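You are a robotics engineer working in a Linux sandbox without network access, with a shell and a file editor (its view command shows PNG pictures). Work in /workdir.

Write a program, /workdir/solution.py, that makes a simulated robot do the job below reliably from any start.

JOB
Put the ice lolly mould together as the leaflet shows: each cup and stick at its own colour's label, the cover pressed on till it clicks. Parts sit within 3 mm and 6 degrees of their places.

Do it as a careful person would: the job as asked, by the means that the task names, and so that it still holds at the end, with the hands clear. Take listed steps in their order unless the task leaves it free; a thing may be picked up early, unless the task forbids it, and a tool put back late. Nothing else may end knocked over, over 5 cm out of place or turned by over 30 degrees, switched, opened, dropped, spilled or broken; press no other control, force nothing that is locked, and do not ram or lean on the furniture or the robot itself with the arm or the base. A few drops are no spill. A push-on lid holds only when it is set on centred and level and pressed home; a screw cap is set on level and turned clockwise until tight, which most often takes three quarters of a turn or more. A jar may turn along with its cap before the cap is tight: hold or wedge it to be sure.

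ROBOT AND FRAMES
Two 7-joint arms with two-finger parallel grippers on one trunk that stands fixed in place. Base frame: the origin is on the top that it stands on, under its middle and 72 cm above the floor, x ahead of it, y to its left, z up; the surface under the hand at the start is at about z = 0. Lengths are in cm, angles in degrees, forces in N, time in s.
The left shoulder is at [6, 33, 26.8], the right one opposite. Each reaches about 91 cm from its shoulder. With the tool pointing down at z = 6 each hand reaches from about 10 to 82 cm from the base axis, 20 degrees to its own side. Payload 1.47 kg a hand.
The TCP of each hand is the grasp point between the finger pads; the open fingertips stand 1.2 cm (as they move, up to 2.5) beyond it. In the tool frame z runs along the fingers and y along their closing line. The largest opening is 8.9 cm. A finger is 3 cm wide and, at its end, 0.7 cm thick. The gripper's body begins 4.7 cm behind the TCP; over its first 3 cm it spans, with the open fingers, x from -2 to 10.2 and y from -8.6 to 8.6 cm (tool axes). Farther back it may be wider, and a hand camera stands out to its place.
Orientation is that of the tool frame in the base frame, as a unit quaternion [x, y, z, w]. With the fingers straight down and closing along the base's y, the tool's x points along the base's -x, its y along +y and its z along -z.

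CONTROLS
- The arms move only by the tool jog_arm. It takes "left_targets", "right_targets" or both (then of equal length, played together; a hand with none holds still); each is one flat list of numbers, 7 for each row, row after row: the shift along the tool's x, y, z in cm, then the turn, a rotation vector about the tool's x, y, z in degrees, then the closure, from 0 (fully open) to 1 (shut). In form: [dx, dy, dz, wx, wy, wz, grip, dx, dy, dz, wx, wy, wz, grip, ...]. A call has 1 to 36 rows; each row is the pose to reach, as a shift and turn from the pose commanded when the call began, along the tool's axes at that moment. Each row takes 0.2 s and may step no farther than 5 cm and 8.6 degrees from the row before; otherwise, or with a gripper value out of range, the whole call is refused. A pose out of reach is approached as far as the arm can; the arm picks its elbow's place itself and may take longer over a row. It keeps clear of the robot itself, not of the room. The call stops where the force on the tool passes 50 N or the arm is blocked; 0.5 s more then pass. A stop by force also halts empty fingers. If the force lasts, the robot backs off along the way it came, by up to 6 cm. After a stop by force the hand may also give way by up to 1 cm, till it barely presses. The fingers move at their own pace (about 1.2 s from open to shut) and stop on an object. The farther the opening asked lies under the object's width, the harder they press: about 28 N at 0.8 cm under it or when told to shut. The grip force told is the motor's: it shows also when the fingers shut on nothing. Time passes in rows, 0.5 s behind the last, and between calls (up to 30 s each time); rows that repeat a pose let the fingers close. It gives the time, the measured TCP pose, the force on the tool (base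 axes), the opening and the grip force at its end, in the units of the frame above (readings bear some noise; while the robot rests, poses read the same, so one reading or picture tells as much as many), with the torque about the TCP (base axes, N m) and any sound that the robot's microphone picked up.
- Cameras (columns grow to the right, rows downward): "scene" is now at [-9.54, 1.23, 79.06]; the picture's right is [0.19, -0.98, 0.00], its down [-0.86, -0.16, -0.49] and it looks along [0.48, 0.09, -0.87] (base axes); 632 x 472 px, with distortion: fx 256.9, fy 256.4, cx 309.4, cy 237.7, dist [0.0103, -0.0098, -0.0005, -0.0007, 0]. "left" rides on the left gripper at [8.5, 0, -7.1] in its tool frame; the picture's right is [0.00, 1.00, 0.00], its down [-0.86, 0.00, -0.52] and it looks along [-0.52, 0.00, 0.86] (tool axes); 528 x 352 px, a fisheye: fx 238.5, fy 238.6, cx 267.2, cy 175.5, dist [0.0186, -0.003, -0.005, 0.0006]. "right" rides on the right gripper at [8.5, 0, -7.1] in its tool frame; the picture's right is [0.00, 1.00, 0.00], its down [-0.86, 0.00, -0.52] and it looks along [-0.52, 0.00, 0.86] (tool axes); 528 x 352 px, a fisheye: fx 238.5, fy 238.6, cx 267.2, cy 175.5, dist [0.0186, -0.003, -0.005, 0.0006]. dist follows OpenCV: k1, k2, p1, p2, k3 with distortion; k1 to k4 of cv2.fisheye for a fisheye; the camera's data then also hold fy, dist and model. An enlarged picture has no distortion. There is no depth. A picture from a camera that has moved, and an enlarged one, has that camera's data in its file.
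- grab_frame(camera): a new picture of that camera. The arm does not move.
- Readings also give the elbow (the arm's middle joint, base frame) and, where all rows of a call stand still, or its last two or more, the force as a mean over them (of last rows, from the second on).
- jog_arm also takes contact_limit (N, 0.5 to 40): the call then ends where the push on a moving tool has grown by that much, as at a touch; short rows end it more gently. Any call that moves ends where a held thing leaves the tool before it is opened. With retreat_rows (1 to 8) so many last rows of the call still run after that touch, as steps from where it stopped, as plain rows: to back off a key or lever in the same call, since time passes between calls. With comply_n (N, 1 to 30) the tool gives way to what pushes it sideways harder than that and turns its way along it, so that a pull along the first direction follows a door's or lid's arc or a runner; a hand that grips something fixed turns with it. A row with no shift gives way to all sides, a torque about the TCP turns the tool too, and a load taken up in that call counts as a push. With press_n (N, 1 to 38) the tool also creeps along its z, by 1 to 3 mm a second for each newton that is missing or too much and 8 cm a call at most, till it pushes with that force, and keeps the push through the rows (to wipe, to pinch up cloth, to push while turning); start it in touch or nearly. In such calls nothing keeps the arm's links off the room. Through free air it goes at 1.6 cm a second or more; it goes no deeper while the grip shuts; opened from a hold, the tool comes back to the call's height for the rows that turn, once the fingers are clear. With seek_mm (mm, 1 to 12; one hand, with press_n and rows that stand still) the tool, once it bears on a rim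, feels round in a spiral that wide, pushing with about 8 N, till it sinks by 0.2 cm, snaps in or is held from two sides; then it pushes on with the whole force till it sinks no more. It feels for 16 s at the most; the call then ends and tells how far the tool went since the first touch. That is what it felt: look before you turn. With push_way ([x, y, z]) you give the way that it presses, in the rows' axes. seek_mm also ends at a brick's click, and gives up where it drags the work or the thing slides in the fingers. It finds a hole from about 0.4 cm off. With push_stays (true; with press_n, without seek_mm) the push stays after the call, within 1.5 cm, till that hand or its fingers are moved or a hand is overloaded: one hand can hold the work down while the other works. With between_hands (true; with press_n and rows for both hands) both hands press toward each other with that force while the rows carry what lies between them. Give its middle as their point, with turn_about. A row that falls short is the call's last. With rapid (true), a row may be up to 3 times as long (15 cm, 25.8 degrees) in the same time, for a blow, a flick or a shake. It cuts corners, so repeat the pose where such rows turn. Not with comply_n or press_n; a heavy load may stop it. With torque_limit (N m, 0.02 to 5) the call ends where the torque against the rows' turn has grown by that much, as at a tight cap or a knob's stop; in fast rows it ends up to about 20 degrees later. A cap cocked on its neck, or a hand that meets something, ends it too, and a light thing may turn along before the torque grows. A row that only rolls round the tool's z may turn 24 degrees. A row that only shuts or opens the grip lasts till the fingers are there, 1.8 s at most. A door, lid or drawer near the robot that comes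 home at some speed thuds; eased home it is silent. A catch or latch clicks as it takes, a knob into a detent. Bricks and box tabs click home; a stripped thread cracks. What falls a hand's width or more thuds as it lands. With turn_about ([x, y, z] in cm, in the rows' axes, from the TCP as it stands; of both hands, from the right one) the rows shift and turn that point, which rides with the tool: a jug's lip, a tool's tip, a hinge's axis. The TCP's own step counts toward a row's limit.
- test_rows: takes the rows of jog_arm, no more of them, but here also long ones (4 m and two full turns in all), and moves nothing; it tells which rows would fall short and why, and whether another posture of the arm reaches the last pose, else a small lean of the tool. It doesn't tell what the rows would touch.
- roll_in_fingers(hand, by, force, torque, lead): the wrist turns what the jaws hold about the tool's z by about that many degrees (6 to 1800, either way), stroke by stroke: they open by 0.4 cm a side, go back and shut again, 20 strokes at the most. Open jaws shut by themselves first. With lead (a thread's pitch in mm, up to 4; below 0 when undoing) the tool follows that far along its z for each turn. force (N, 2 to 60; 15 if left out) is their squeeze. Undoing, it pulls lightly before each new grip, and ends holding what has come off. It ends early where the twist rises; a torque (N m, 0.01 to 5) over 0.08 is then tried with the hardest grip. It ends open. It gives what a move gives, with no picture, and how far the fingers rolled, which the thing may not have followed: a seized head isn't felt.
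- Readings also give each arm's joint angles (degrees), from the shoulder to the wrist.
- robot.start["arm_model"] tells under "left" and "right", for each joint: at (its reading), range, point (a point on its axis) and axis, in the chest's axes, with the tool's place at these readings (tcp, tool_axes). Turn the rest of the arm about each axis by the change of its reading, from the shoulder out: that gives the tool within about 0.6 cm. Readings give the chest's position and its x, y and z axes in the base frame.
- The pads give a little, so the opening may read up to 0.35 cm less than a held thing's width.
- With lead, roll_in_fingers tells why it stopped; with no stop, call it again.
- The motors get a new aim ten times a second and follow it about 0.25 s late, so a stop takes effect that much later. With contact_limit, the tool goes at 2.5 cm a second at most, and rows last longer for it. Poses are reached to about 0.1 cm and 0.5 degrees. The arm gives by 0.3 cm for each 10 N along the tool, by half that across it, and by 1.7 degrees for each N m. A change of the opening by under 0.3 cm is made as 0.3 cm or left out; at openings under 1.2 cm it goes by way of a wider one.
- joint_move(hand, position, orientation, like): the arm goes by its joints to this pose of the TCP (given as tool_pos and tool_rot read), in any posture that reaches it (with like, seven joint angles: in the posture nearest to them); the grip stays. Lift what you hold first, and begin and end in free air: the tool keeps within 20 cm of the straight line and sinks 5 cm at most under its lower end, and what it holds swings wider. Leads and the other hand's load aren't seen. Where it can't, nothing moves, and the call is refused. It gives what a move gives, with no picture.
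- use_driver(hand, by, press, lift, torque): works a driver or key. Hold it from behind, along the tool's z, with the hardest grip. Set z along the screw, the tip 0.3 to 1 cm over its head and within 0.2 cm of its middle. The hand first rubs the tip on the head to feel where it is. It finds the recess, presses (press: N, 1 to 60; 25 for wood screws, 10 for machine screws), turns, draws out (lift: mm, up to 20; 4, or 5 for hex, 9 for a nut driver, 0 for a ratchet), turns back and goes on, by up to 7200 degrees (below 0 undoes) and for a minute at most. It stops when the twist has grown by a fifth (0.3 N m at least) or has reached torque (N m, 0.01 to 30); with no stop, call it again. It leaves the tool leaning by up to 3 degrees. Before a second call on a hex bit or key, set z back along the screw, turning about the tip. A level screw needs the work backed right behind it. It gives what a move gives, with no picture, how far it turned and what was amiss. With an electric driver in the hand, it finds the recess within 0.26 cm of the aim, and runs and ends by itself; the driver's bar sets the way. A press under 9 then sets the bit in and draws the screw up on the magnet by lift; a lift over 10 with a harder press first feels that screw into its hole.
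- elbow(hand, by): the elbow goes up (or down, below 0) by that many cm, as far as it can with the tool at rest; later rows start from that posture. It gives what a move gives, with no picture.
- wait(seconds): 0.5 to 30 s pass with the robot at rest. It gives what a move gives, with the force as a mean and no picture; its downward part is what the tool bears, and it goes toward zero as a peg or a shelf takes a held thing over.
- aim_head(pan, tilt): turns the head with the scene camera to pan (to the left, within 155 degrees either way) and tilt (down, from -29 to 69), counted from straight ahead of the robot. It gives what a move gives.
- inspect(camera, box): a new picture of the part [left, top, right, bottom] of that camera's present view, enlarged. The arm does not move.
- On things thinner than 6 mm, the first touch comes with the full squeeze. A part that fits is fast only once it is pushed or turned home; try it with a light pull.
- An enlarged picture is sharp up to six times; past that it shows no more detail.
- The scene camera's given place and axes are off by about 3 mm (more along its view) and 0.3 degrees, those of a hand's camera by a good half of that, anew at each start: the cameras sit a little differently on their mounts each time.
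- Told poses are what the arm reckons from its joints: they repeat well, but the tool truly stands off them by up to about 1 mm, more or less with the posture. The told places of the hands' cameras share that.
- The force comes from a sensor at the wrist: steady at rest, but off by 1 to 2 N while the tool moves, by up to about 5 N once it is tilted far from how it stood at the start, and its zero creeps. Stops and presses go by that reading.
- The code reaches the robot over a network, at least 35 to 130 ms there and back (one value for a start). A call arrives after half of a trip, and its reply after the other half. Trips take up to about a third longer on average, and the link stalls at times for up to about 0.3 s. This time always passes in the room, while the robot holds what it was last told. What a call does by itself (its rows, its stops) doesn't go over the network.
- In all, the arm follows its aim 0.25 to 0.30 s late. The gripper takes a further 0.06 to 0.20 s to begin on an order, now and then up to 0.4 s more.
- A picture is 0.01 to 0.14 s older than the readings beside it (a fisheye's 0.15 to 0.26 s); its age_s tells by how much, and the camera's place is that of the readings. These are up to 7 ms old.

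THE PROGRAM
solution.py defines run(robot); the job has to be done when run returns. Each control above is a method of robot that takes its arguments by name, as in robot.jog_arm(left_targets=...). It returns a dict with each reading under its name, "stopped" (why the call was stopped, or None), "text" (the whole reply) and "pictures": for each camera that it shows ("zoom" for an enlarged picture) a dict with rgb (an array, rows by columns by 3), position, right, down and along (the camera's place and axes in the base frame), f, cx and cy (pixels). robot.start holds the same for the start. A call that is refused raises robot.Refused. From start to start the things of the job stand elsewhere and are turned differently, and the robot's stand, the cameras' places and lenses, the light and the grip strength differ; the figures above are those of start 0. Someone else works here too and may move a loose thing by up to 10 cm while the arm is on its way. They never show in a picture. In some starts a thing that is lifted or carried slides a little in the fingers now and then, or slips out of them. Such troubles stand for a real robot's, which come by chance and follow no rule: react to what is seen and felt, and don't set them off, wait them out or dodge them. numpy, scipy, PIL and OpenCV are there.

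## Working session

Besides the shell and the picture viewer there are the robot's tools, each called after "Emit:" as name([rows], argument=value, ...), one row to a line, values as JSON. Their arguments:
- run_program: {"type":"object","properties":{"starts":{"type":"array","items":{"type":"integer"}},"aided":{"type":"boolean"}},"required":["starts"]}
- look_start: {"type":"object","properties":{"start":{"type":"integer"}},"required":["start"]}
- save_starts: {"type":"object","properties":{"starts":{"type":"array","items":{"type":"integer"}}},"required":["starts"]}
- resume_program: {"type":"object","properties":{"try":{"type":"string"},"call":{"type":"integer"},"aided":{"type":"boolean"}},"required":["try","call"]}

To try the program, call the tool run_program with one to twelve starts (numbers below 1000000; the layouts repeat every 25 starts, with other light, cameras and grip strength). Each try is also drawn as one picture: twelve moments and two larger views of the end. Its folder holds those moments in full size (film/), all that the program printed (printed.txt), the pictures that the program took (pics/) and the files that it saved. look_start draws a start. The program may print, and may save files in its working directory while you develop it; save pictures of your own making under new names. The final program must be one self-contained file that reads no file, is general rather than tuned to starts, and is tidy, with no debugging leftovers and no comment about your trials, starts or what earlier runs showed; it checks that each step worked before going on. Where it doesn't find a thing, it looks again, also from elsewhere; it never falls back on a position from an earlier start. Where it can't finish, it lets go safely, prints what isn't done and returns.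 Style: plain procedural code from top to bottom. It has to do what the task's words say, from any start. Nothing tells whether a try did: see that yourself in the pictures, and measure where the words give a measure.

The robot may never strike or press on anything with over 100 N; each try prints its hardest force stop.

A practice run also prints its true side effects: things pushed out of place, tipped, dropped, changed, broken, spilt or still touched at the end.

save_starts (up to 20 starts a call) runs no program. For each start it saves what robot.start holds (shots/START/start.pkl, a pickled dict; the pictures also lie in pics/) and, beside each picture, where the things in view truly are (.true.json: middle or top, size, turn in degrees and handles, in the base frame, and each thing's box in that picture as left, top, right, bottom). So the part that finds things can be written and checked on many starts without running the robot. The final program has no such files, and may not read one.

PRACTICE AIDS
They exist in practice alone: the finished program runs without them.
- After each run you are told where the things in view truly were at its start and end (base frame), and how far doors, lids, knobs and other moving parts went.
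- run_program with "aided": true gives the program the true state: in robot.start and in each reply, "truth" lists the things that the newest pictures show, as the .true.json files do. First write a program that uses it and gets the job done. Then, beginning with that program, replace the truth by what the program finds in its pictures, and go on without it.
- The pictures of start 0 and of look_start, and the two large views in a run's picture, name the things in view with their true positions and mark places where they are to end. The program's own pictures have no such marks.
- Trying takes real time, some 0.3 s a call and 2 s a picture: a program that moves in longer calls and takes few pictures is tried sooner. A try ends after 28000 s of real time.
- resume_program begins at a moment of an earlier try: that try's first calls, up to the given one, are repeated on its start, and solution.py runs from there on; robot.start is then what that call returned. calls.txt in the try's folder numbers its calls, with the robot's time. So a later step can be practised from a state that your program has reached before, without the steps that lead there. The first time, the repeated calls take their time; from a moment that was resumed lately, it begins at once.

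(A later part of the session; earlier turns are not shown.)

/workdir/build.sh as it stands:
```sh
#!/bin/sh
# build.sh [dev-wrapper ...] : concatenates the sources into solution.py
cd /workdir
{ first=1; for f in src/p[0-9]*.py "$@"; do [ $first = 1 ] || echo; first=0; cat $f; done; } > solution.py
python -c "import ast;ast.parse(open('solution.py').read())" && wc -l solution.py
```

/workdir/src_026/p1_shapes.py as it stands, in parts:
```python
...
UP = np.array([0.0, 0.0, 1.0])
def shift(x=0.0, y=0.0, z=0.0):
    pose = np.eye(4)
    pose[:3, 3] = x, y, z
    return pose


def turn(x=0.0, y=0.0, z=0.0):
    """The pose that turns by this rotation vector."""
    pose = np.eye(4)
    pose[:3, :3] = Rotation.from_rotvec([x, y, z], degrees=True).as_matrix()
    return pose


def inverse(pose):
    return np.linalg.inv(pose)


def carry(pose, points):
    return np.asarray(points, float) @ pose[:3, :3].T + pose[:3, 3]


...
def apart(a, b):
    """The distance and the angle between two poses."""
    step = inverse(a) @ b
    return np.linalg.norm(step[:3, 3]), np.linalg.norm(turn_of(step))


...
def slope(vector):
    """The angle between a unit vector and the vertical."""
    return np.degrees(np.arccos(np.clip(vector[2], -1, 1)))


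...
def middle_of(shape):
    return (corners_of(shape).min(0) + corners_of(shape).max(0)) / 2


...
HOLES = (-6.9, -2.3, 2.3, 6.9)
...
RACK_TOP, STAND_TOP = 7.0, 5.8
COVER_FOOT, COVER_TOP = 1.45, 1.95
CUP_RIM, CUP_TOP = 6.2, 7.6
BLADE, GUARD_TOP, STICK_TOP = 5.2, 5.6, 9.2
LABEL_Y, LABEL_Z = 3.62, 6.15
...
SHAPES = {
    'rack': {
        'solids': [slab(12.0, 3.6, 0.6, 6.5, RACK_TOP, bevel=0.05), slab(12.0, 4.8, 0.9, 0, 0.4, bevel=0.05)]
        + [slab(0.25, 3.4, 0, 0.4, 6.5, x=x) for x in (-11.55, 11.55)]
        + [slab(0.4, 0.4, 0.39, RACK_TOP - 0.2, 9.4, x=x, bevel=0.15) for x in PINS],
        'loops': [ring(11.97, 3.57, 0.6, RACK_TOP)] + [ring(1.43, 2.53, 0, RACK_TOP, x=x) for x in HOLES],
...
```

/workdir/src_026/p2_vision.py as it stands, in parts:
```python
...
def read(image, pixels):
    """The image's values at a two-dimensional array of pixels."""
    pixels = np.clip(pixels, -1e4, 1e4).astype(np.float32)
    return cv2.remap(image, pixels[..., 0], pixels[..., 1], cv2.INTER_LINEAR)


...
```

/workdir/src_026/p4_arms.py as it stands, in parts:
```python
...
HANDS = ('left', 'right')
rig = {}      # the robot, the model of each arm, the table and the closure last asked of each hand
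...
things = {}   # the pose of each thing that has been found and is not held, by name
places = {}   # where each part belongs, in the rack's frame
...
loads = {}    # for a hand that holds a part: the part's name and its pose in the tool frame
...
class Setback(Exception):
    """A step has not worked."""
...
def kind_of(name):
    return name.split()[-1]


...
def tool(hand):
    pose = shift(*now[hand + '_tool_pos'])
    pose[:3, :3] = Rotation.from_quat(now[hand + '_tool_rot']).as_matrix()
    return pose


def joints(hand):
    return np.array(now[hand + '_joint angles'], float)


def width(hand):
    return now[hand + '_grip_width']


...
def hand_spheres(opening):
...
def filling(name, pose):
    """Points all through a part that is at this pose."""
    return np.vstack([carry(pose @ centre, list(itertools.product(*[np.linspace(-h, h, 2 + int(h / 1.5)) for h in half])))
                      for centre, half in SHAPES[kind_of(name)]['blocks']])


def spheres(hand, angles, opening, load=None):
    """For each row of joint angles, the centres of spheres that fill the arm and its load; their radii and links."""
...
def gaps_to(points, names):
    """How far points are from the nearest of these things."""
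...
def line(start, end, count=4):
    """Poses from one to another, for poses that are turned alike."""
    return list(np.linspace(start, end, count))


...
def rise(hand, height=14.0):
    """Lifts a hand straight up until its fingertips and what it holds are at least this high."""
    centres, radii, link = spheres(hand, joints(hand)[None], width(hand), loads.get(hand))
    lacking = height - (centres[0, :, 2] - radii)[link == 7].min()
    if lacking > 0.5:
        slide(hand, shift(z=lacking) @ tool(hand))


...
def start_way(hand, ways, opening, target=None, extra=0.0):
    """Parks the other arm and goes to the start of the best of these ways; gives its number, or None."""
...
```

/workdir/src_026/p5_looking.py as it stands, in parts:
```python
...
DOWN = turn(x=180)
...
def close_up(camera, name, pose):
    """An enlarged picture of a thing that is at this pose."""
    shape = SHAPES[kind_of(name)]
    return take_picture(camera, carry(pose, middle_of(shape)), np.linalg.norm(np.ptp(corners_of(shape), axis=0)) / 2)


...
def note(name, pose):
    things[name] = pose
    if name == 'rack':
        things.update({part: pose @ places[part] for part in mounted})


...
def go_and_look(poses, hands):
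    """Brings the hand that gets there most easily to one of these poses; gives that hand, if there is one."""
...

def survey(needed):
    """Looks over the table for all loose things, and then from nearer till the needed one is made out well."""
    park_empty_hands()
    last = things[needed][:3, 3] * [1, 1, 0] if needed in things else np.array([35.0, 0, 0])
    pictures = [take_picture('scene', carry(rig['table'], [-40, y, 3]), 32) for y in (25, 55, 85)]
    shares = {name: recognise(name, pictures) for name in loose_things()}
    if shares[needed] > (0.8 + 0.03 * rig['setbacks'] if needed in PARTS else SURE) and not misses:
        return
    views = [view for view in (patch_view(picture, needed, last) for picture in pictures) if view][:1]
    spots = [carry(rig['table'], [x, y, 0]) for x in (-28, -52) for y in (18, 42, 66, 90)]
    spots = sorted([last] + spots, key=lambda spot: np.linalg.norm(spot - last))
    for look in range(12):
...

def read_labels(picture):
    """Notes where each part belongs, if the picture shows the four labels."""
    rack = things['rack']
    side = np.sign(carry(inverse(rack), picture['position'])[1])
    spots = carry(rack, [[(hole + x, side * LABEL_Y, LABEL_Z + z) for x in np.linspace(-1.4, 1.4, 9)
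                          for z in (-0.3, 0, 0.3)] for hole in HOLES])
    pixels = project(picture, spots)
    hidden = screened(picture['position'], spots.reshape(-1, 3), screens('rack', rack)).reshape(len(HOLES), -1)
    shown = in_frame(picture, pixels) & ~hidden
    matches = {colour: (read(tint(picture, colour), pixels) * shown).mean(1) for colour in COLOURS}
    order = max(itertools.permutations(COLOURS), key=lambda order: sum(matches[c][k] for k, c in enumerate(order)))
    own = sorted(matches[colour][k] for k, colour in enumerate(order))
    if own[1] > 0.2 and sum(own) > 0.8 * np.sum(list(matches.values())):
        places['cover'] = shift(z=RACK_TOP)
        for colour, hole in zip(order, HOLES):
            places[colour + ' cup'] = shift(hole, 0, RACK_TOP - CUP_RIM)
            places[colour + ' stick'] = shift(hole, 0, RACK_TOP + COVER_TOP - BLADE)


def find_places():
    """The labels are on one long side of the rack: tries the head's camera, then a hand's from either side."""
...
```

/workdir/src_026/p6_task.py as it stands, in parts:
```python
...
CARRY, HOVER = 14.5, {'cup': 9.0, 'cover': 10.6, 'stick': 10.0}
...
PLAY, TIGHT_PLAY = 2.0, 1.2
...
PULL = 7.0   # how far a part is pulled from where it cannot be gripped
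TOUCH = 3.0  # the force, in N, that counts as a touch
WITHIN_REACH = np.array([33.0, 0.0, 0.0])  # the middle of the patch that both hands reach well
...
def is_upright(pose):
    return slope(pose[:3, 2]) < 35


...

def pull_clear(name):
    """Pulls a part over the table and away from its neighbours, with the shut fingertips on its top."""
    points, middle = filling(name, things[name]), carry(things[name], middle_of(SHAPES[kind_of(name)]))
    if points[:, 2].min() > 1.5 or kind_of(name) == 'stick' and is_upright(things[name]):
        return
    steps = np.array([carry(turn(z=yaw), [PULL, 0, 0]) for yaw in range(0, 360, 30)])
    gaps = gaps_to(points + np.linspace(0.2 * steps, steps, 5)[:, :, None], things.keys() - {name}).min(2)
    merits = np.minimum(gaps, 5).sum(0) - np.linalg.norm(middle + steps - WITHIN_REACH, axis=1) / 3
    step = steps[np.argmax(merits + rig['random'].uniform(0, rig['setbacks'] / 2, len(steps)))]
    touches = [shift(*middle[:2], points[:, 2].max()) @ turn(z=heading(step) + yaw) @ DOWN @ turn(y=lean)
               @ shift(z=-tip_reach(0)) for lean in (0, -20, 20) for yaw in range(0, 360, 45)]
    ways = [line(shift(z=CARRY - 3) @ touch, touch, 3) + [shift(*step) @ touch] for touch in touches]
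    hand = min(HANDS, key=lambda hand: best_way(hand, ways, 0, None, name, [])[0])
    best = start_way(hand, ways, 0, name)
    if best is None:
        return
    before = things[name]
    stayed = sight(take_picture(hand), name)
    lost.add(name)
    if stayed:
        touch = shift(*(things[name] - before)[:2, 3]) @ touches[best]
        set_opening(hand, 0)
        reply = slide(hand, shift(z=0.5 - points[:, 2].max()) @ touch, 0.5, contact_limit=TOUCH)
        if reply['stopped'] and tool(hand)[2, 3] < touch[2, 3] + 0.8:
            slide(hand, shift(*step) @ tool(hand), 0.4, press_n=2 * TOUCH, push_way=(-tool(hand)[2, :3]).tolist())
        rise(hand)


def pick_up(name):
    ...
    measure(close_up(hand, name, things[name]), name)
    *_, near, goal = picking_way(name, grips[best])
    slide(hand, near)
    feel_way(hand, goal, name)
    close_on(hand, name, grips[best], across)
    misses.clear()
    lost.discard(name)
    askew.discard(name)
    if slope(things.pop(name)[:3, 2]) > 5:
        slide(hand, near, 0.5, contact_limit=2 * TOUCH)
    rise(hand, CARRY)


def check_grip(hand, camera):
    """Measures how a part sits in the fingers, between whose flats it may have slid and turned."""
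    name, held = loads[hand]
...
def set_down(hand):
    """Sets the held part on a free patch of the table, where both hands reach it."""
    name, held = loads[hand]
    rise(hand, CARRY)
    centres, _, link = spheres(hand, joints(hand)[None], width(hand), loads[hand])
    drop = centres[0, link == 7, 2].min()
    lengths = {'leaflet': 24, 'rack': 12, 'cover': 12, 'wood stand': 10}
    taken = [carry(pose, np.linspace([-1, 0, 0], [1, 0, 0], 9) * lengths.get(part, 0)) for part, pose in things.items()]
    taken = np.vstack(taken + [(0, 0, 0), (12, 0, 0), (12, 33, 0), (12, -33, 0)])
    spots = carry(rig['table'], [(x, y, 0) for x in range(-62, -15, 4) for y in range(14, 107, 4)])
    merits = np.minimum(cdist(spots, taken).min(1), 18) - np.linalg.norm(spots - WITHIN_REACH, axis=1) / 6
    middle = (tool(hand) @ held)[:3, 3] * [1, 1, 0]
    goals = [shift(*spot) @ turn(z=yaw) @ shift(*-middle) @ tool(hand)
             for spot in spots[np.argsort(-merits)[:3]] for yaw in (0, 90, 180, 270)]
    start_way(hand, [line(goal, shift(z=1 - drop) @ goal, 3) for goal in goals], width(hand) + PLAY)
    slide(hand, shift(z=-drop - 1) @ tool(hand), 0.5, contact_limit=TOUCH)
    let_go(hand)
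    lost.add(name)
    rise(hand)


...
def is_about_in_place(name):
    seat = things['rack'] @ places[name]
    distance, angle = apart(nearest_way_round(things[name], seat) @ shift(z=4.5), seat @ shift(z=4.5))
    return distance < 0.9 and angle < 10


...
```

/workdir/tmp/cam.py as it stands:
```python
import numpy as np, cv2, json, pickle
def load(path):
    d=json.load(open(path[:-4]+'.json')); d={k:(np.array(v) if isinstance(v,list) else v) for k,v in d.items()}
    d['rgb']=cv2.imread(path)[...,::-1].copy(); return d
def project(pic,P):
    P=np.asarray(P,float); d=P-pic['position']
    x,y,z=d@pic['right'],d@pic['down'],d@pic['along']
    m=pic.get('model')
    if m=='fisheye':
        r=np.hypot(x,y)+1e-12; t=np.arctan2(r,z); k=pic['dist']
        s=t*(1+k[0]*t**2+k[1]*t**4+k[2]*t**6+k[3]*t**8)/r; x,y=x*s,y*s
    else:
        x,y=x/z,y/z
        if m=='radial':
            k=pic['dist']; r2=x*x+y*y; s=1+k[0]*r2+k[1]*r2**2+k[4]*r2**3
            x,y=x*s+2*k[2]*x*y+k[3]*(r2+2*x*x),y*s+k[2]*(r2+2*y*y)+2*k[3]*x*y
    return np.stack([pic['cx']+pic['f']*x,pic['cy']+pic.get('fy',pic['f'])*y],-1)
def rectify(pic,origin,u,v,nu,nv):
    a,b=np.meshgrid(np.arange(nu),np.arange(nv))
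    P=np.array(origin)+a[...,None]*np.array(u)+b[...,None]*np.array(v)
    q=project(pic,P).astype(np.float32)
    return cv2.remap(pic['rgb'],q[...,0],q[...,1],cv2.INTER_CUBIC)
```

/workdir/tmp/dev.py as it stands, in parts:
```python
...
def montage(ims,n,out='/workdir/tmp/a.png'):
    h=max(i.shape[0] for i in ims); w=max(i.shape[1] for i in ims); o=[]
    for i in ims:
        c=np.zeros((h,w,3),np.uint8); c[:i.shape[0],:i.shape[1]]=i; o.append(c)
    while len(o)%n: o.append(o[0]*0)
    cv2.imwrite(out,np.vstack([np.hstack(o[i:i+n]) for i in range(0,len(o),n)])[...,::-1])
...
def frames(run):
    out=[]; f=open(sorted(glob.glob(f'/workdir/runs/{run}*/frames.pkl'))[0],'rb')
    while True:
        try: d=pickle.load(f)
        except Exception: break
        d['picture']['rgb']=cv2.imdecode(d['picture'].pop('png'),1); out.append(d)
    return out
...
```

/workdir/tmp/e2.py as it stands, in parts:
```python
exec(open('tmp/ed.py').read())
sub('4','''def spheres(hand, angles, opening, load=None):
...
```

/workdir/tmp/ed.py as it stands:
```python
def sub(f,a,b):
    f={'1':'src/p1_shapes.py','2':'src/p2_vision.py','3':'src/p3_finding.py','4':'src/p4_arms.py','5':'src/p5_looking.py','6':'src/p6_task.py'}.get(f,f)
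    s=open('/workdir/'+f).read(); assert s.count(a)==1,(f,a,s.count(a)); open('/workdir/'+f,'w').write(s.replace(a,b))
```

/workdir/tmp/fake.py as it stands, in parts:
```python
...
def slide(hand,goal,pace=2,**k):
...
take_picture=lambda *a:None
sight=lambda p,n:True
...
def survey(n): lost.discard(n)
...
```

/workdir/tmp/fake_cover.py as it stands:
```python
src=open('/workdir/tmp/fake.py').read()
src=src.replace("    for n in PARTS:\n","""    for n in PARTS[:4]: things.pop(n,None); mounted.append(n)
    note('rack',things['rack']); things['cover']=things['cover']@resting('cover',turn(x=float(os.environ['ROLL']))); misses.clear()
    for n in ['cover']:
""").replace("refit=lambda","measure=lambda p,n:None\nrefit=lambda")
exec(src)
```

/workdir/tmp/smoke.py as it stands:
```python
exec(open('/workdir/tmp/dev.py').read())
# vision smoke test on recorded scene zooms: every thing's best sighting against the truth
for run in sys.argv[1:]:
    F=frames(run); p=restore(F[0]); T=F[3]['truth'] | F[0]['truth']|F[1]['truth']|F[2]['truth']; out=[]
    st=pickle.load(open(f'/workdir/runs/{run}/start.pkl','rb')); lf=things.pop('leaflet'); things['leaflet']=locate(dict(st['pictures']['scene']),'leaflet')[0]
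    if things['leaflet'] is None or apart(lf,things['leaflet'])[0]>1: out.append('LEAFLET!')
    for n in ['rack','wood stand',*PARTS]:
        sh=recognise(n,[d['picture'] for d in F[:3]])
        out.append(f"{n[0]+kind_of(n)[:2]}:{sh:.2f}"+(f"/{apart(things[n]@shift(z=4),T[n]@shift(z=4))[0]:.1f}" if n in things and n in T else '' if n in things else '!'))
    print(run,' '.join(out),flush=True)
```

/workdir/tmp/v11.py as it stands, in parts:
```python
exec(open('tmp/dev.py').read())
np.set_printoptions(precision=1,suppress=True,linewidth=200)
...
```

```bash
cd /workdir && grep -n "rack (\|^##\|^--- \(mount\|pull\)" runs/027_start217/log.txt | cut -c1-150 | awk 'NR>8' | head -60
```

```text
69:      locate rack (35.43 8.56 -0.04 yaw -89.5 tilt 0.0) share 0.92 err 0.23 -0.24 -0.04 ang 0.5 truetilt 0 1.6s
100:      locate rack (34.88 8.65 -0.04 yaw -90.2 tilt 0.0) share 0.82 err -0.32 -0.15 -0.04 ang 0.2 truetilt 0 1.0s
142:      locate rack (35.02 8.75 -0.09 yaw -89.9 tilt 0.0) share 0.95 err -0.18 -0.05 -0.09 ang 0.1 truetilt 0 0.6s
146:      refit rack (34.97 8.80 -0.03 yaw -89.8 tilt 0.1) share 0.90 moved 0.09 0.1 err -0.23 -0.00 -0.03 ang 0.2 truetilt 0
147:      refit rack (34.97 8.80 -0.03 yaw -89.8 tilt 0.1) share 0.90 moved 0.09 0.1 err -0.23 -0.00 -0.03 ang 0.2 truetilt 0
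154:      refit rack (35.00 8.77 -0.10 yaw -89.7 tilt 0.1) share 0.95 moved 0.07 0.1 err -0.20 -0.03 -0.10 ang 0.3 truetilt 0
156:--- mount cover
162:      locate rack (35.02 8.56 -0.09 yaw -89.6 tilt 0.1) share 0.95 err -0.18 -0.24 -0.09 ang 0.4 truetilt 0 0.5s
175:## Trying again: TEST DROP of the cover.
177:--- mount cover
185:      locate rack (35.50 8.58 -0.09 yaw -89.3 tilt 0.1) share 0.90 err 0.30 -0.22 -0.09 ang 0.7 truetilt 0 0.4s
186:      locate rack (35.49 8.54 -0.10 yaw -89.5 tilt 0.1) share 0.91 err 0.29 -0.26 -0.10 ang 0.5 truetilt 0 0.6s
187:      locate rack (35.49 8.55 -0.10 yaw -89.5 tilt 0.1) share 0.88 err 0.29 -0.25 -0.10 ang 0.5 truetilt 0 0.7s
218:      locate rack (35.13 8.49 -0.10 yaw -89.8 tilt 0.1) share 0.89 err -0.07 -0.31 -0.10 ang 0.3 truetilt 0 1.7s
227:## Trying again: the fingers met something on their way to the cover.
229:--- mount cover
237:      locate rack (35.51 8.59 -0.10 yaw -89.2 tilt 0.1) share 0.94 err 0.31 -0.31 -0.10 ang 0.8 truetilt 0 0.9s
238:      locate rack (35.51 8.57 -0.11 yaw -89.5 tilt 0.1) share 0.98 err 0.31 -0.33 -0.11 ang 0.5 truetilt 0 1.1s
239:      locate rack (35.51 8.57 -0.11 yaw -89.6 tilt 0.1) share 0.95 err 0.31 -0.33 -0.11 ang 0.4 truetilt 0 0.5s
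270:      locate rack (35.10 8.51 -0.13 yaw -89.9 tilt 0.1) share 0.92 err -0.10 -0.39 -0.13 ang 0.2 truetilt 0 1.2s
271:## Trying again: the cover or a thing near it has been moved.
272:--- mount cover
278:      locate rack (35.09 8.51 -0.12 yaw -89.9 tilt 0.1) share 0.88 err -0.11 -0.39 -0.12 ang 0.1 truetilt 0 1.1s
279:## Trying again: the cover or a thing near it has been moved.
280:--- mount cover
291:      locate rack (35.13 9.03 -0.15 yaw -89.9 tilt 0.1) share 0.89 err -0.07 0.13 -0.15 ang 0.2 truetilt 0 0.6s
303:## Trying again: the fingers closed to 0.0 cm on the cover.
305:--- mount cover
313:      locate rack (35.54 8.58 -0.15 yaw -89.3 tilt 0.1) share 0.83 err 0.34 -0.32 -0.15 ang 0.7 truetilt 0 0.5s
314:      locate rack (35.43 8.56 -0.01 yaw -89.5 tilt 0.0) share 0.92 err 0.23 -0.34 -0.01 ang 0.5 truetilt 0 0.5s
315:      locate rack (35.43 8.56 -0.01 yaw -89.5 tilt 0.0) share 0.89 err 0.23 -0.34 -0.01 ang 0.5 truetilt 0 0.6s
363:      locate rack (35.06 8.68 0.02 yaw -89.9 tilt 0.0) share 0.92 err -0.14 -0.22 0.02 ang 0.1 truetilt 0 0.9s
399:      locate rack (35.21 8.75 -0.09 yaw -89.7 tilt 0.0) share 0.87 err -0.29 -0.05 -0.09 ang 0.3 truetilt 0 1.5s
401:      refit rack (35.23 8.78 -0.06 yaw -89.5 tilt 0.0) share 0.97 moved 0.04 0.2 err -0.27 -0.02 -0.06 ang 0.5 truetilt 0
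402:      refit rack (35.23 8.78 -0.06 yaw -89.5 tilt 0.0) share 0.97 moved 0.04 0.2 err -0.27 -0.02 -0.06 ang 0.5 truetilt 0
418:      refit rack (35.34 9.10 -0.11 yaw -89.7 tilt 0.0) share 0.97 moved 0.35 0.2 err -0.16 0.20 -0.11 ang 0.3 truetilt 0
420:--- mount yellow stick
440:## Trying again: TEST DROP of the yellow stick.
442:--- mount yellow stick
450:      locate rack (35.83 8.71 -0.10 yaw -89.6 tilt 0.1) share 0.86 err 0.33 -0.19 -0.10 ang 0.4 truetilt 0 1.2s
451:      locate rack (35.73 8.68 -0.01 yaw -89.3 tilt 0.0) share 0.87 err 0.23 -0.22 -0.01 ang 0.7 truetilt 0 1.9s
452:      locate rack (35.79 8.69 -0.11 yaw -89.4 tilt 0.0) share 0.90 err 0.29 -0.21 -0.11 ang 0.6 truetilt 0 1.5s
483:      locate rack (35.14 8.96 -0.07 yaw -89.0 tilt 0.0) share 0.69 err -0.36 0.06 -0.07 ang 1.0 truetilt 0 1.3s
502:## Trying again: the yellow stick has to be gripped anew to pass it on.
503:--- mount yellow stick
511:      locate rack (55.80 -3.33 0.00 yaw -101.4 tilt 0.0) share 0.44 err 38.20 -18.03 0.00 ang 77.6 truetilt 0 0.8s
512:      locate rack (17.89 14.38 -0.01 yaw 0.9 tilt 0.0) share 0.89 err 0.29 -0.32 -0.01 ang 0.1 truetilt 0 0.9s
513:      locate rack (17.88 14.39 -0.01 yaw 1.0 tilt 0.0) share 0.86 err 0.28 -0.31 -0.01 ang 0.0 truetilt 0 1.6s
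542:      locate rack (17.38 14.59 -0.06 yaw 1.2 tilt 0.0) share 0.78 err -0.22 -0.11 -0.06 ang 0.2 truetilt 0 1.2s
559:## Trying again: the yellow stick has to be gripped anew to pass it on.
560:--- mount yellow stick
569:      locate rack (42.82 4.01 -0.00 yaw 30.9 tilt 0.0) share 0.88 err 0.32 -0.19 -0.00 ang 0.1 truetilt 0 0.9s
570:      locate rack (40.82 -20.05 -0.00 yaw -74.3 tilt 0.0) share 0.34 err -1.68 -24.25 -0.00 ang 74.7 truetilt 0 0.7s
571:      locate rack (42.81 3.99 -0.00 yaw 30.8 tilt 0.0) share 0.89 err 0.31 -0.21 -0.00 ang 0.2 truetilt 0 0.8s
634:      locate rack (42.32 4.37 -0.02 yaw 30.7 tilt 0.0) share 0.88 err -0.18 0.17 -0.02 ang 0.3 truetilt 0 1.8s
638:      refit rack (42.32 4.37 0.00 yaw 30.9 tilt 0.0) share 0.91 moved 0.03 0.2 err -0.18 0.17 0.00 ang 0.1 truetilt 0
639:      refit rack (42.32 4.37 0.00 yaw 30.9 tilt 0.0) share 0.91 moved 0.02 0.2 err -0.18 0.17 0.00 ang 0.1 truetilt 0
646:      refit rack (42.42 4.36 0.08 yaw 30.9 tilt 0.1) share 0.87 moved 0.12 0.0 err -0.08 0.16 0.08 ang 0.1 truetilt 0
652:## mounted 3 pictures 71 real 661 sim 594.9
```

```bash
cd /workdir && sed -n '476,502p;535,559p' runs/027_start217/log.txt | sed 's/ q \[.*\]  *\(dq [0-9]*\)*/ /' | cut -c1-160
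```

```text
      locate yellow stick (58.84 3.04 0.60 yaw -76.7 tilt 0.0) share 0.50 err 18.65 -4.51 1.61 ang 118.5 truetilt 118 0.3s
      ASKEW yellow stick views 2 (35.91 7.99 5.44 yaw -89.4 tilt 117.4) share 0.98 err -0.55 0.40 0.32 ang 86.8 truetilt 118 0.7s
--- pick_up yellow stick
221 t427 joint_move left (43.88 8.13 16.59 yaw 0.5 tilt 177.8) w 2.48 F [0.2, 0.1, -0.8]   
222 t429 jog_arm left (43.89 8.16 16.59 yaw 0.5 tilt 177.2) w 2.99 F [0.3, 0.3, -0.5] 
223 picture #54 left wide f 238
      locate yellow stick (35.79 7.91 5.25 yaw -88.6 tilt 119.4) share 0.99 err -0.74 0.31 0.00 ang 86.3 truetilt 118 0.4s
      locate rack (35.14 8.96 -0.07 yaw -89.0 tilt 0.0) share 0.69 err -0.36 0.06 -0.07 ang 1.0 truetilt 0 1.3s
      locate green cup (45.77 25.12 -0.16 yaw 151.1 tilt 0.1) share 1.00 err -0.43 0.12 -0.16 ang 0.1 truetilt 0 0.3s
      locate green stick (38.84 -13.00 0.61 yaw 108.5 tilt 0.0) share 0.98 err -0.26 -0.00 0.01 ang 2.5 truetilt 0 0.3s
224 t432 jog_arm left (43.82 8.27 12.97 yaw 1.2 tilt 175.8) w 2.99 F [0.3, -0.3, -0.5] 
225 t435 jog_arm left (43.83 8.24 7.12 yaw 1.2 tilt 175.7) w 2.99 F [0.4, 0.3, -0.3] guarded  
226 picture #55 left zoom f 731
      refit yellow stick (35.92 7.86 5.52 yaw -88.4 tilt 120.8) share 0.81 moved 0.30 1.4 err -0.66 0.26 0.19 ang 85.6 truetilt 118
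      refit yellow stick (35.99 7.87 5.61 yaw -88.3 tilt 121.1) share 0.81 moved 0.41 1.8 err -0.61 0.27 0.25 ang 85.4 truetilt 118
227 t436 jog_arm left (43.96 8.22 7.24 yaw 1.2 tilt 174.5) w 2.99 F [0.5, 0.0, -0.8] 
228 t439 jog_arm left (43.69 7.85 2.76 yaw 1.2 tilt 174.5) w 2.99 F [0.6, 0.4, -0.4] guarded stopped in row 9 (left hand): the force on the tool changed by as m
229 t440 jog_arm left (43.69 7.85 2.75 yaw 1.2 tilt 174.5) w 1.0 F [0.4, 0.3, -0.6] 
230 t443 jog_arm left (44.02 8.28 7.17 yaw 1.6 tilt 174.5) w 1.0 F [0.1, -0.1, -4.6] guarded  
231 t445 jog_arm left (44.02 8.31 17.38 yaw 1.7 tilt 174.4) w 1.0 F [0.8, 0.0, -4.1] 
--- hand_over left
--- set_down left
232 t447 joint_move left (16.48 9.22 17.37 yaw -88.3 tilt 174.3) w 1.0 F [0.1, -0.3, -3.8]   
233 t452 jog_arm left (16.48 9.19 8.62 yaw -88.4 tilt 174.2) w 1.0 F [0.5, -0.2, -4.0] guarded stopped in row 20 (left hand): the force on the tool changed by a
234 t454 jog_arm left (16.50 9.23 8.67 yaw -88.2 tilt 174.2) w 2.99 F [0.4, -0.1, -0.9] 
235 t455 jog_arm left (16.53 9.30 16.73 yaw -88.2 tilt 174.3) w 2.99 F [0.1, -0.3, -0.7] 
## Trying again: the yellow stick has to be gripped anew to pass it on.
      locate yellow stick (16.23 7.90 0.60 yaw -153.2 tilt 0.0) share 0.37 err 1.48 -3.39 1.61 ang 119.6 truetilt 118 0.3s
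      ASKEW yellow stick views 2 (14.85 15.00 5.86 yaw -178.1 tilt 117.6) share 0.83 err 0.18 -0.01 0.73 ang 86.7 truetilt 118 1.0s
--- pick_up yellow stick
246 t482 joint_move right (15.17 7.06 17.09 yaw -87.9 tilt 178.7) w 1.8 F [0.3, -0.2, -0.2]   
247 t483 jog_arm right (15.17 7.06 17.09 yaw -87.9 tilt 178.7) w 2.99 F [0.4, -0.2, -0.1] 
248 picture #60 right wide f 238
      locate yellow stick (14.74 15.04 5.61 yaw -177.1 tilt 119.2) share 0.94 err 0.11 0.09 0.38 ang 85.5 truetilt 118 0.4s
      locate rack (17.38 14.59 -0.06 yaw 1.2 tilt 0.0) share 0.78 err -0.22 -0.11 -0.06 ang 0.2 truetilt 0 1.2s
249 t486 jog_arm right (15.21 7.05 13.01 yaw -87.4 tilt 177.5) w 2.99 F [0.0, -0.4, -0.2] 
250 t489 jog_arm right (15.21 7.06 7.49 yaw -87.3 tilt 177.5) w 2.99 F [-0.3, -0.4, -0.1] guarded  
251 picture #61 right zoom f 730
      refit yellow stick (14.68 15.21 5.23 yaw -177.9 tilt 118.3) share 0.98 moved 0.42 1.9 err 0.06 0.22 0.05 ang 85.4 truetilt 118
      refit yellow stick (14.68 15.21 5.23 yaw -177.9 tilt 118.3) share 0.98 moved 0.42 1.9 err 0.06 0.22 0.05 ang 85.4 truetilt 118
252 t490 jog_arm right (15.06 7.34 7.36 yaw -87.7 tilt 179.3) w 2.99 F [-0.3, -0.2, -0.5] 
253 t493 jog_arm right (14.96 7.32 2.87 yaw -87.7 tilt 179.3) w 2.99 F [0.4, -0.4, -0.2] guarded  
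254 t494 jog_arm right (14.96 7.31 2.86 yaw -87.7 tilt 179.3) w 1.0 F [0.7, -0.6, -0.2] 
255 t497 jog_arm right (14.96 7.29 7.28 yaw -87.7 tilt 179.5) w 1.0 F [0.2, -0.3, -3.4] guarded  
256 t499 jog_arm right (14.96 7.24 17.39 yaw -87.7 tilt 179.5) w 1.0 F [0.2, -0.5, -3.7] 
--- hand_over right
--- set_down right
257 t502 joint_move right (44.78 -2.89 17.37 yaw -88.1 tilt 179.6) w 1.0 F [0.3, -0.3, -3.3]   
258 t506 jog_arm right (44.70 -2.92 11.22 yaw -87.9 tilt 179.6) w 1.0 F [0.1, -0.4, -3.1] guarded stopped in row 15 (right hand): the force on the tool changed 
259 t508 jog_arm right (44.76 -2.86 11.27 yaw -88.1 tilt 179.6) w 2.99 F [-0.2, -0.4, -0.3] 
260 t509 jog_arm right (44.86 -2.83 16.62 yaw -88.1 tilt 179.7) w 2.99 F [0.2, -0.5, -0.1] 
## Trying again: the yellow stick has to be gripped anew to pass it on.
```

```bash
cd /workdir && cat > tmp/sh.py <<'E'
exec(open('tmp/dev.py').read())
F=frames(sys.argv[1]); ns=[int(a) for a in sys.argv[2:]]
ims=[]
for n in ns:
    d=min(F,key=lambda d:abs(d['n']-n)); im=d['picture']['rgb'].copy(); cv2.putText(im,f"{d['n']} {d['camera']}",(5,20),0,0.6,(255,255,255),2); ims.append(im)
montage(ims,min(len(ims),3 if len(ims)>4 else 2))
E
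export OMP_NUM_THREADS=1; python tmp/sh.py 027_start217 222 226 246 251
```

```text
(no output)
```

View /workdir/tmp/a.png

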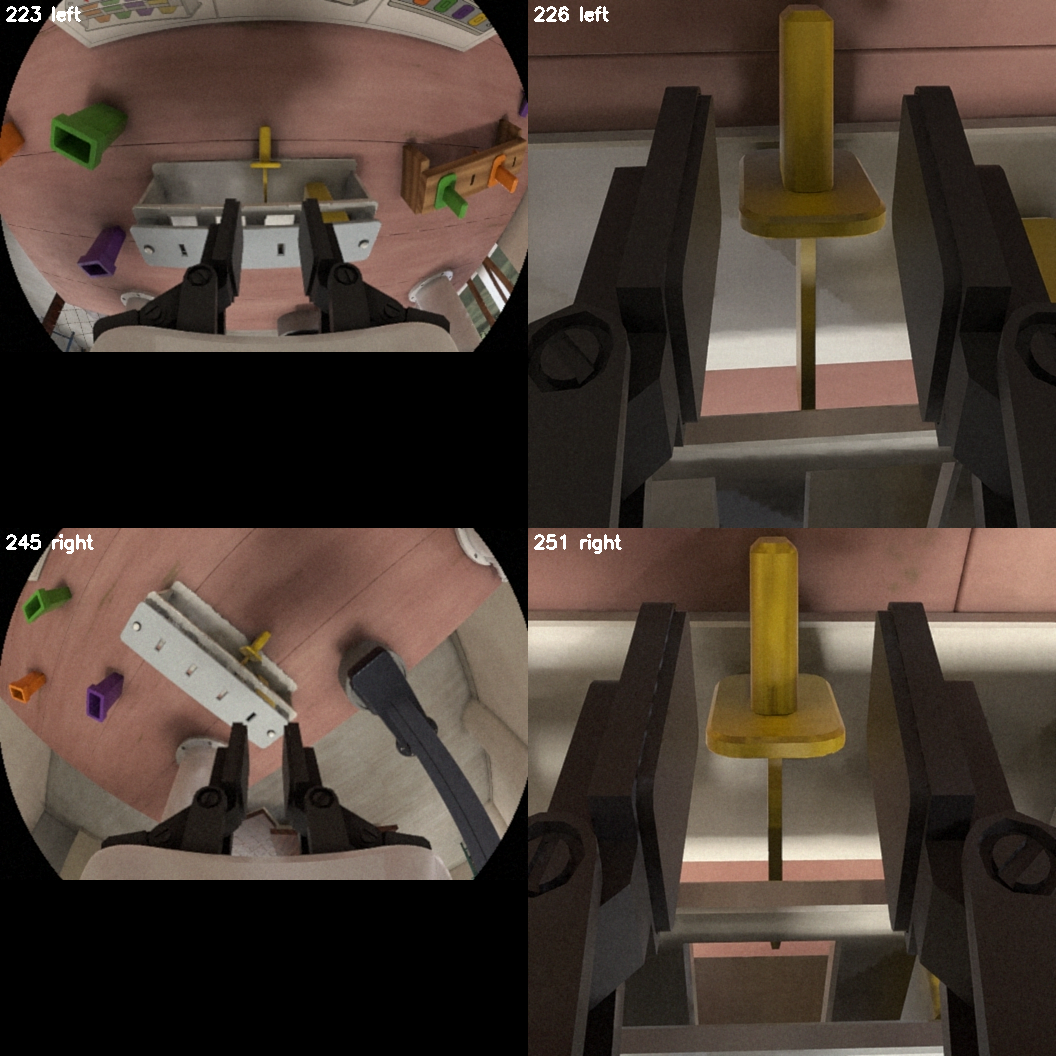

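```bash
cd /workdir && export OMP_NUM_THREADS=1; grep -n "ASKEW\|^##\|pull_clear" runs/027_start202/log.txt | sed -n '6,24p' | cut -c1-150; sed -n '/^168 /,/^186 /p' runs/027_start214/log.txt | grep -v "fit yellow\|locate" | sed 's/ q \[.*\]  *\(dq [0-9]*\)*/ /' | cut -c1-140; python tmp/sh.py 027_start202 166 180 200 240
```

```text
229:## Trying again: there was no room to grip the cover.
267:      ASKEW cover views 2 (31.10 7.03 0.31 yaw 84.4 tilt 6.2) share 0.89 err -0.20 -0.27 0.31 ang 6.3 truetilt 0 0.9s
336:## Trying again: TEST DROP of the yellow stick.
424:--- pull_clear yellow stick
425:## Trying again: there was no room to grip the yellow stick.
525:      ASKEW yellow stick views 2 None share 0.00  0.3s
532:## Trying again: the yellow stick is not where it was.
624:--- pull_clear yellow stick
625:## Trying again: there was no room to grip the yellow stick.
659:--- pull_clear yellow stick
660:## Trying again: there was no room to grip the yellow stick.
752:## Trying again: the yellow stick is not where it was.
829:## Trying again: the yellow stick is not where it was.
904:--- pull_clear yellow stick
905:## Trying again: there was no room to grip the yellow stick.
960:## Trying again: the yellow stick is not where it was.
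1054:--- pull_clear yellow stick
1055:## Trying again: there was no room to grip the yellow stick.
1139:--- pull_clear yellow stick
168 t327 jog_arm left (47.45 -11.13 13.03 yaw -159.0 tilt 165.1) w 6.81 F [0.7, 0.5, 0.7] 
169 t330 jog_arm left (47.49 -11.19 7.12 yaw -159.1 tilt 165.1) w 6.81 F [0.4, 0.0, 0.5] guarded  
170 picture #41 left zoom f 712
171 t331 jog_arm left (47.50 -11.19 7.14 yaw -159.0 tilt 165.1) w 6.81 F [0.6, 0.0, 0.4] 
172 t334 jog_arm left (46.36 -11.53 2.82 yaw -159.1 tilt 165.1) w 6.81 F [0.7, 0.2, 0.3] guarded  
173 t336 jog_arm left (46.36 -11.52 2.82 yaw -159.1 tilt 165.1) w 4.81 F [0.7, 0.3, 0.3] 
174 t338 jog_arm left (47.49 -11.07 7.09 yaw -159.0 tilt 165.3) w 4.81 F [0.4, 0.2, -1.5] guarded  
175 t340 jog_arm left (47.44 -11.05 17.32 yaw -158.9 tilt 165.3) w 4.81 F [0.3, 0.4, -2.6] 
--- hand_over left
176 t344 joint_move left (31.26 -6.19 17.33 yaw -64.9 tilt 117.6) w 4.81 F [-0.1, 0.1, -0.2]   
177 t346 joint_move left (28.59 -5.42 27.10 yaw -131.5 tilt 75.5) w 4.81 F [0.1, 0.3, -0.2]   
178 t347 jog_arm right (28.78 -41.20 68.21 yaw 0.4 tilt 164.9) w 2.99 F [0.0, -0.1, 0.0] 
179 t350 joint_move right (39.16 -23.52 55.24 yaw -20.0 tilt 179.5) w 2.99 F [-0.1, -0.3, -0.1]   
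180 t352 joint_move right (29.32 -4.56 37.46 yaw -40.8 tilt 165.1) w 2.99 F [-0.1, -0.4, 0.1]   
--- check_grip left right
181 picture #42 right zoom f 933
## Trying again: the yellow stick has turned in the fingers.
182 t354 jog_arm left (28.60 -5.43 28.58 yaw -131.4 tilt 75.6) w 4.81 F [0.1, 0.3, -0.7] 
--- mount yellow stick
--- hand_over left
--- set_down left
183 t360 jog_arm left (28.58 -5.44 16.39 yaw -131.4 tilt 75.6) w 4.81 F [0.5, 0.5, -0.3] guarded stopped in row 26 (left hand): the arm was 
184 t361 jog_arm left (28.59 -5.44 16.39 yaw -131.4 tilt 75.6) w 6.81 F [0.4, 0.3, 0.0] 
185 t363 jog_arm left (28.50 -5.36 28.19 yaw -131.6 tilt 75.7) w 6.81 F [0.6, 0.4, -0.1] 
## Trying again: the yellow stick has to be gripped anew to pass it on.
--- mount yellow stick
--- survey yellow stick
186 t364 joint_move left (32.39 0.69 31.34 yaw -32.3 tilt 95.1) w 6.81 F [0.3, 0.1, 0.1]   
```

View /workdir/tmp/a.png

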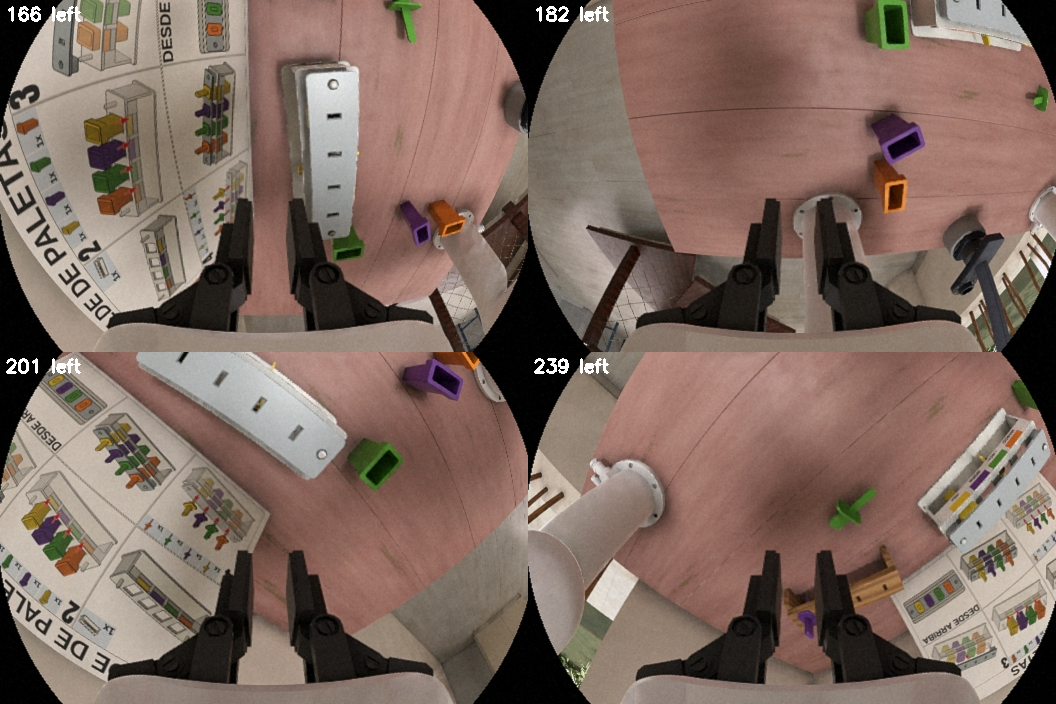

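```bash
cd /workdir && cat > tmp/e3.py <<'E'
exec(open('tmp/ed.py').read())
sub('5','''    """Notes where each part belongs, if the picture shows the four labels."""''','''    """Notes where each part belongs, if the picture shows the four labels; tells whether it does."""''')
sub('5','''    if own[1] > 0.2 and sum(own) > 0.8 * np.sum(list(matches.values())):
        places['cover'] = shift(z=RACK_TOP)
        for colour, hole in zip(order, HOLES):
            places[colour + ' cup'] = shift(hole, 0, RACK_TOP - CUP_RIM)
            places[colour + ' stick'] = shift(hole, 0, RACK_TOP + COVER_TOP - BLADE)
''','''    if own[1] < 0.2 or sum(own) < 0.8 * np.sum(list(matches.values())):
        return False
    places['cover'] = shift(z=RACK_TOP)
    for colour, hole in zip(order, HOLES):
        places[colour + ' cup'] = shift(hole, 0, RACK_TOP - CUP_RIM)
        places[colour + ' stick'] = shift(hole, 0, RACK_TOP + COVER_TOP - BLADE)
    rig['labelled'] = rack
    note('rack', rack)
    return True
''')
sub('5','''    read_labels(picture)
    near = np.sign(carry(inverse(things['rack']), picture['position'])[1])
    for side in (-near, near):
        if not places:
            poses = [things['rack'] @ shift(y=side * LABEL_Y) @ turn(z=90 * side + yaw) @ shift(out, 0, 20) @ DOWN
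                     for yaw in (-20, 0, 20) for out in rig['random'].uniform([0, 3], [3, 6])]
            hand = go_and_look(poses, HANDS)
            if hand:
                sight(take_picture(hand), 'rack')
                read_labels(close_up(hand, 'rack', things['rack']))
    if not places:
        raise Setback('the labels cannot be read')
''','''    if read_labels(picture):
        return
    near = np.sign(carry(inverse(things['rack']), picture['position'])[1])
    for side in (-near, near):
        poses = [things['rack'] @ shift(y=side * LABEL_Y) @ turn(z=90 * side + yaw) @ shift(out, 0, 20) @ DOWN
                 for yaw in (-20, 0, 20) for out in rig['random'].uniform([0, 3], [3, 6])]
        hand = go_and_look(poses, HANDS)
        if hand:
            sight(take_picture(hand), 'rack')
            if read_labels(close_up(hand, 'rack', things['rack'])):
                return
    raise Setback('the labels cannot be read')
''')
sub('6','''def pull_clear(name):
    """Pulls a part over the table and away from its neighbours, with the shut fingertips on its top."""
    points, middle = filling(name, things[name]), carry(things[name], middle_of(SHAPES[kind_of(name)]))
    if points[:, 2].min() > 1.5 or kind_of(name) == 'stick' and is_upright(things[name]):
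        return
    steps = np.array([carry(turn(z=yaw), [PULL, 0, 0]) for yaw in range(0, 360, 30)])
    gaps = gaps_to(points + np.linspace(0.2 * steps, steps, 5)[:, :, None], things.keys() - {name}).min(2)
    merits = np.minimum(gaps, 5).sum(0) - np.linalg.norm(middle + steps - WITHIN_REACH, axis=1) / 3
    step = steps[np.argmax(merits + rig['random'].uniform(0, rig['setbacks'] / 2, len(steps)))]
    touches''','''def way_out(name):
    """The level step that takes a part farthest from its neighbours."""
    points = filling(name, things[name])
    steps = np.array([carry(turn(z=yaw), [PULL, 0, 0]) for yaw in range(0, 360, 30)])
    gaps = gaps_to(points + np.linspace(0.2 * steps, steps, 5)[:, :, None], things.keys() - {name}).min(2)
    merits = np.minimum(gaps, 5).sum(0) - np.linalg.norm(points.mean(0) + steps - WITHIN_REACH, axis=1) / 3
    return steps[np.argmax(merits + rig['random'].uniform(0, rig['setbacks'] / 2, len(steps)))]


def draw_out(hand, name):
    """Draws a gripped part sideways till there is nothing above it that it could hook."""
    sweep, step = filling(name, things[name]) + np.arange(2, 8)[:, None, None] * UP, way_out(name)
    share = next((share for share in (0, 0.3, 0.6) if gaps_to(sweep + share * step, things.keys() - {name}).min() > 0.3), 1)
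    if share:
        slide(hand, shift(*share * step + 0.3 * UP) @ tool(hand), 0.5, contact_limit=TOUCH)


def pull_clear(name):
    """Pulls a part over the table and away from its neighbours, with the shut fingertips on its top."""
    points, middle = filling(name, things[name]), carry(things[name], middle_of(SHAPES[kind_of(name)]))
    if points[:, 2].min() > 1.5 or kind_of(name) == 'stick' and is_upright(things[name]):
        return
    step = way_out(name)
    touches''')
sub('6','''    if slope(things.pop(name)[:3, 2]) > 5:
        slide(hand, near, 0.5, contact_limit=2 * TOUCH)
''','''    if not is_upright(things[name]):
        draw_out(hand, name)
    if slope(things.pop(name)[:3, 2]) > 5:
        slide(hand, shift(*(near - goal)[:3, 3]) @ tool(hand), 0.5, contact_limit=2 * TOUCH)
''')
sub('6','''    rise(hand, CARRY)
    centres, _, link = spheres(hand, joints(hand)[None], width(hand), loads[hand])
    drop = centres[0, link == 7, 2].min()
''','''    rise(hand, CARRY)
    bulk = np.vstack([hand_spheres(width(hand))[:, :3], filling(name, held)])
    stance = tool(hand) if slope(tool(hand)[:3, 2]) > 115 else DOWN
    stance = shift(*-(stance @ held)[:2, 3], -carry(stance, bulk)[:, 2].min()) @ stance
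''')
sub('6','''    middle = (tool(hand) @ held)[:3, 3] * [1, 1, 0]
    goals = [shift(*spot) @ turn(z=yaw) @ shift(*-middle) @ tool(hand)
             for spot in spots[np.argsort(-merits)[:3]] for yaw in (0, 90, 180, 270)]
    start_way(hand, [line(goal, shift(z=1 - drop) @ goal, 3) for goal in goals], width(hand) + PLAY)
    slide(hand, shift(z=-drop - 1) @ tool(hand), 0.5, contact_limit=TOUCH)
''','''    goals = [shift(*spot) @ turn(z=yaw) @ stance for spot in spots[np.argsort(-merits)[:3]] for yaw in (0, 90, 180, 270)]
    start_way(hand, [line(shift(z=CARRY) @ goal, shift(z=1) @ goal, 3) for goal in goals], width(hand) + PLAY)
    slide(hand, shift(z=-1 - carry(tool(hand), bulk)[:, 2].min()) @ tool(hand), 0.5, contact_limit=TOUCH)
''')
sub('6','''            survey(needed)
    if not loads and is_about_in_place(name):''','''            survey(needed)
    if np.greater(apart(things['rack'], rig['labelled']), (12, 35)).any():  # its two ends look alike
        find_places()
    if not loads and is_about_in_place(name):''')
E
python tmp/e3.py; cat tmp/fake.py | head -70
```

```text
exec(open('/workdir/tmp/dev.py').read())
np.set_printoptions(precision=1,suppress=True,linewidth=200)
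def put(hand,q):
    p=links(rig[hand],q[None])[0,7]
    now[hand+'_joint angles']=list(q); now[hand+'_tool_pos']=list(p[:3,3]); now[hand+'_tool_rot']=Rotation.from_matrix(p[:3,:3]).as_quat(); rig[hand]['aim']=p
stat={'calls':0,'room':9}
def travel(hand,goal):
    r=route(hand,goal); put(hand,goal); stat['calls']+=sum(1+int((np.abs(b-a)/[45,45,45,45,70,70,180]).max()) for a,b in zip(r,r[1:]))
    if len(r)>4: print('   long route',hand,len(r))
def slide(hand,goal,pace=2,**k):
    if hand in loads and k:
        low=carry(goal@loads[hand][1],np.vstack([b['points'] for b in SHAPES[kind_of(loads[hand][0])]['solids']]))[:,2].min()
        if low<0: goal=shift(z=-low)@goal
    q=joints(hand)[None]; a=tool(hand)
    for g in np.linspace(a,goal,4)[1:] if apart(a,goal)[1]<3 else [goal]:
        u,_,vt=np.linalg.svd(g[:3,:3]); g=g.copy(); g[:3,:3]=u@vt
        q,ok=solve(rig[hand],q,g[None],10)
    if not ok[0]: print('   slide not ok',hand,q,goal[:3,3])
    put(hand,q[0]); stat['calls']+=1
    room=clearance(hand,q,width(hand))[0][0]
    if room<0: print('   arm room',hand,room)
    return {'stopped':None}
def set_opening(hand,w): now[hand+'_grip_width']=float(np.clip(w,0,OPEN))
def close_on(hand,name,grip,across):
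    now[hand+'_grip_width']=across; rig[hand]['holding']=across; loads[hand]=name,inverse(grip)
    log.append(f"{name}:{hand[0]}{slope(-tool(hand)[:3,2]):.0f}"+('' if across==TOP_GRIPS[kind_of(name)][0][1] else f'/{across}')+('F' if joints(hand)[5]<0 else '')+(f"[{tool(other(hand))[:3,2]}]" if len(loads)>1 else ''))
take_picture=lambda *a:None
sight=lambda p,n:True
look_round=lambda p,n:None
refit=lambda p,n,pose,r,f=0:(pose,1)
check_grip=lambda h,c:True
fit=lambda p,s,pose,*a,**k:(pose,1)
check_place=lambda p,n:None
has_clicked=lambda:True
def survey(n): lost.discard(n)
if os.path.exists('/workdir/tmp/fake_extra.py'): exec(open('/workdir/tmp/fake_extra.py').read())
for s in [int(a) for a in sys.argv[1:]] or range(25):
    st=start_of(s); now.clear(); now.update(st); things.clear(); things.update({k:v for k,v in truth_things(s).items() if k!='stand'}); loads.clear(); mounted.clear(); lost.clear()
    if s==6: things['purple stick']=on_table(0.5,-17,-139)@shift(z=.6)
    rig.update(random=np.random.default_rng(0),table=find_table(st['pictures']['scene']),setbacks=0)
    for h in HANDS: rig[h]=model_arm(h); rig[h]['aim']=tool(h)
    places['cover']=shift(z=7)
    for c,x in zip(('orange','green','purple','yellow'),HOLES): places[c+' cup']=shift(x,0,.8); places[c+' stick']=shift(x,0,3.75)
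    log=[]; t0=time.time(); stat['calls']=0
    for h in HANDS: park(h)
    for n in PARTS:
        if n not in things: print('   unknown',n); continue
        try: persist(mount,n)
        except Setback as e: print('   FAIL',n,e); loads.clear()
    print(s,' '.join(log).replace(' cup','C').replace(' stick','S').replace('yellow','y').replace('purple','p').replace('green','g').replace('orange','o'),stat['calls'],round(time.time()-t0),flush=True)
```

```bash
cd /workdir && export OMP_NUM_THREADS=1; sed -i "s/    log=\[\]; t0=time.time(); stat\['calls'\]=0/    rig['labelled']=things['rack']; log=[]; t0=time.time(); stat['calls']=0/" tmp/fake.py; grep -c labelled tmp/fake.py tmp/fake_cover.py; python tmp/smoke.py 016_start1 2>&1 | tail -8 | cut -c1-200; python tmp/fake.py 8 0 13 2>&1 | tail -12 | cut -c1-200; ./build.sh tmp/wrap.py; python -m pyflakes solution.py 2>&1 | head
```

```text
tmp/fake.py:1
tmp/fake_cover.py:0
016_start1 rra:0.89/0.4 wst:0.73 ycu:0.99/0.4 pcu:0.95/0.3 gcu:1.00/0.4 ocu:1.00/0.3 cco:0.87/0.3 yst:1.00/0.2 pst:0.87/0.4 gst:1.00/0.4 ost:0.94/0.3
Trying again: the green stick has to be gripped anew to pass it on.
   long route right 6
8 yC:l0 pC:l0 gC:l0 oC:l0 cover:r0 yS:l0 pS:l0 gS:l0/2.2 gS:l0/1.3 gS:r4[[-0.2 -1.   0.2]] oS:l0 155 41
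0 yC:l0 pC:l0 gC:l0 oC:l0 cover:l0 yS:l0 pS:l20 gS:l0/1.3 gS:r42[[ 0.4 -0.8 -0.5]] oS:l0 128 30
Trying again: the yellow cup has to be gripped anew to reach its place.
   slide not ok left [[64.7 52.9 -0.5 37.5  0.4 89.7 27.4]] [ 35.4 -28.8  23.2]
13 yC:l20/3.3 yC:l0 pC:l0 gC:l0 oC:l0 cover:l0 yS:l0 pS:r0/1.3 pS:l18[[ 0.   1.  -0.1]] gS:l0 oS:r0 145 35
1822 solution.py
python3.13: No module named pyflakes
```

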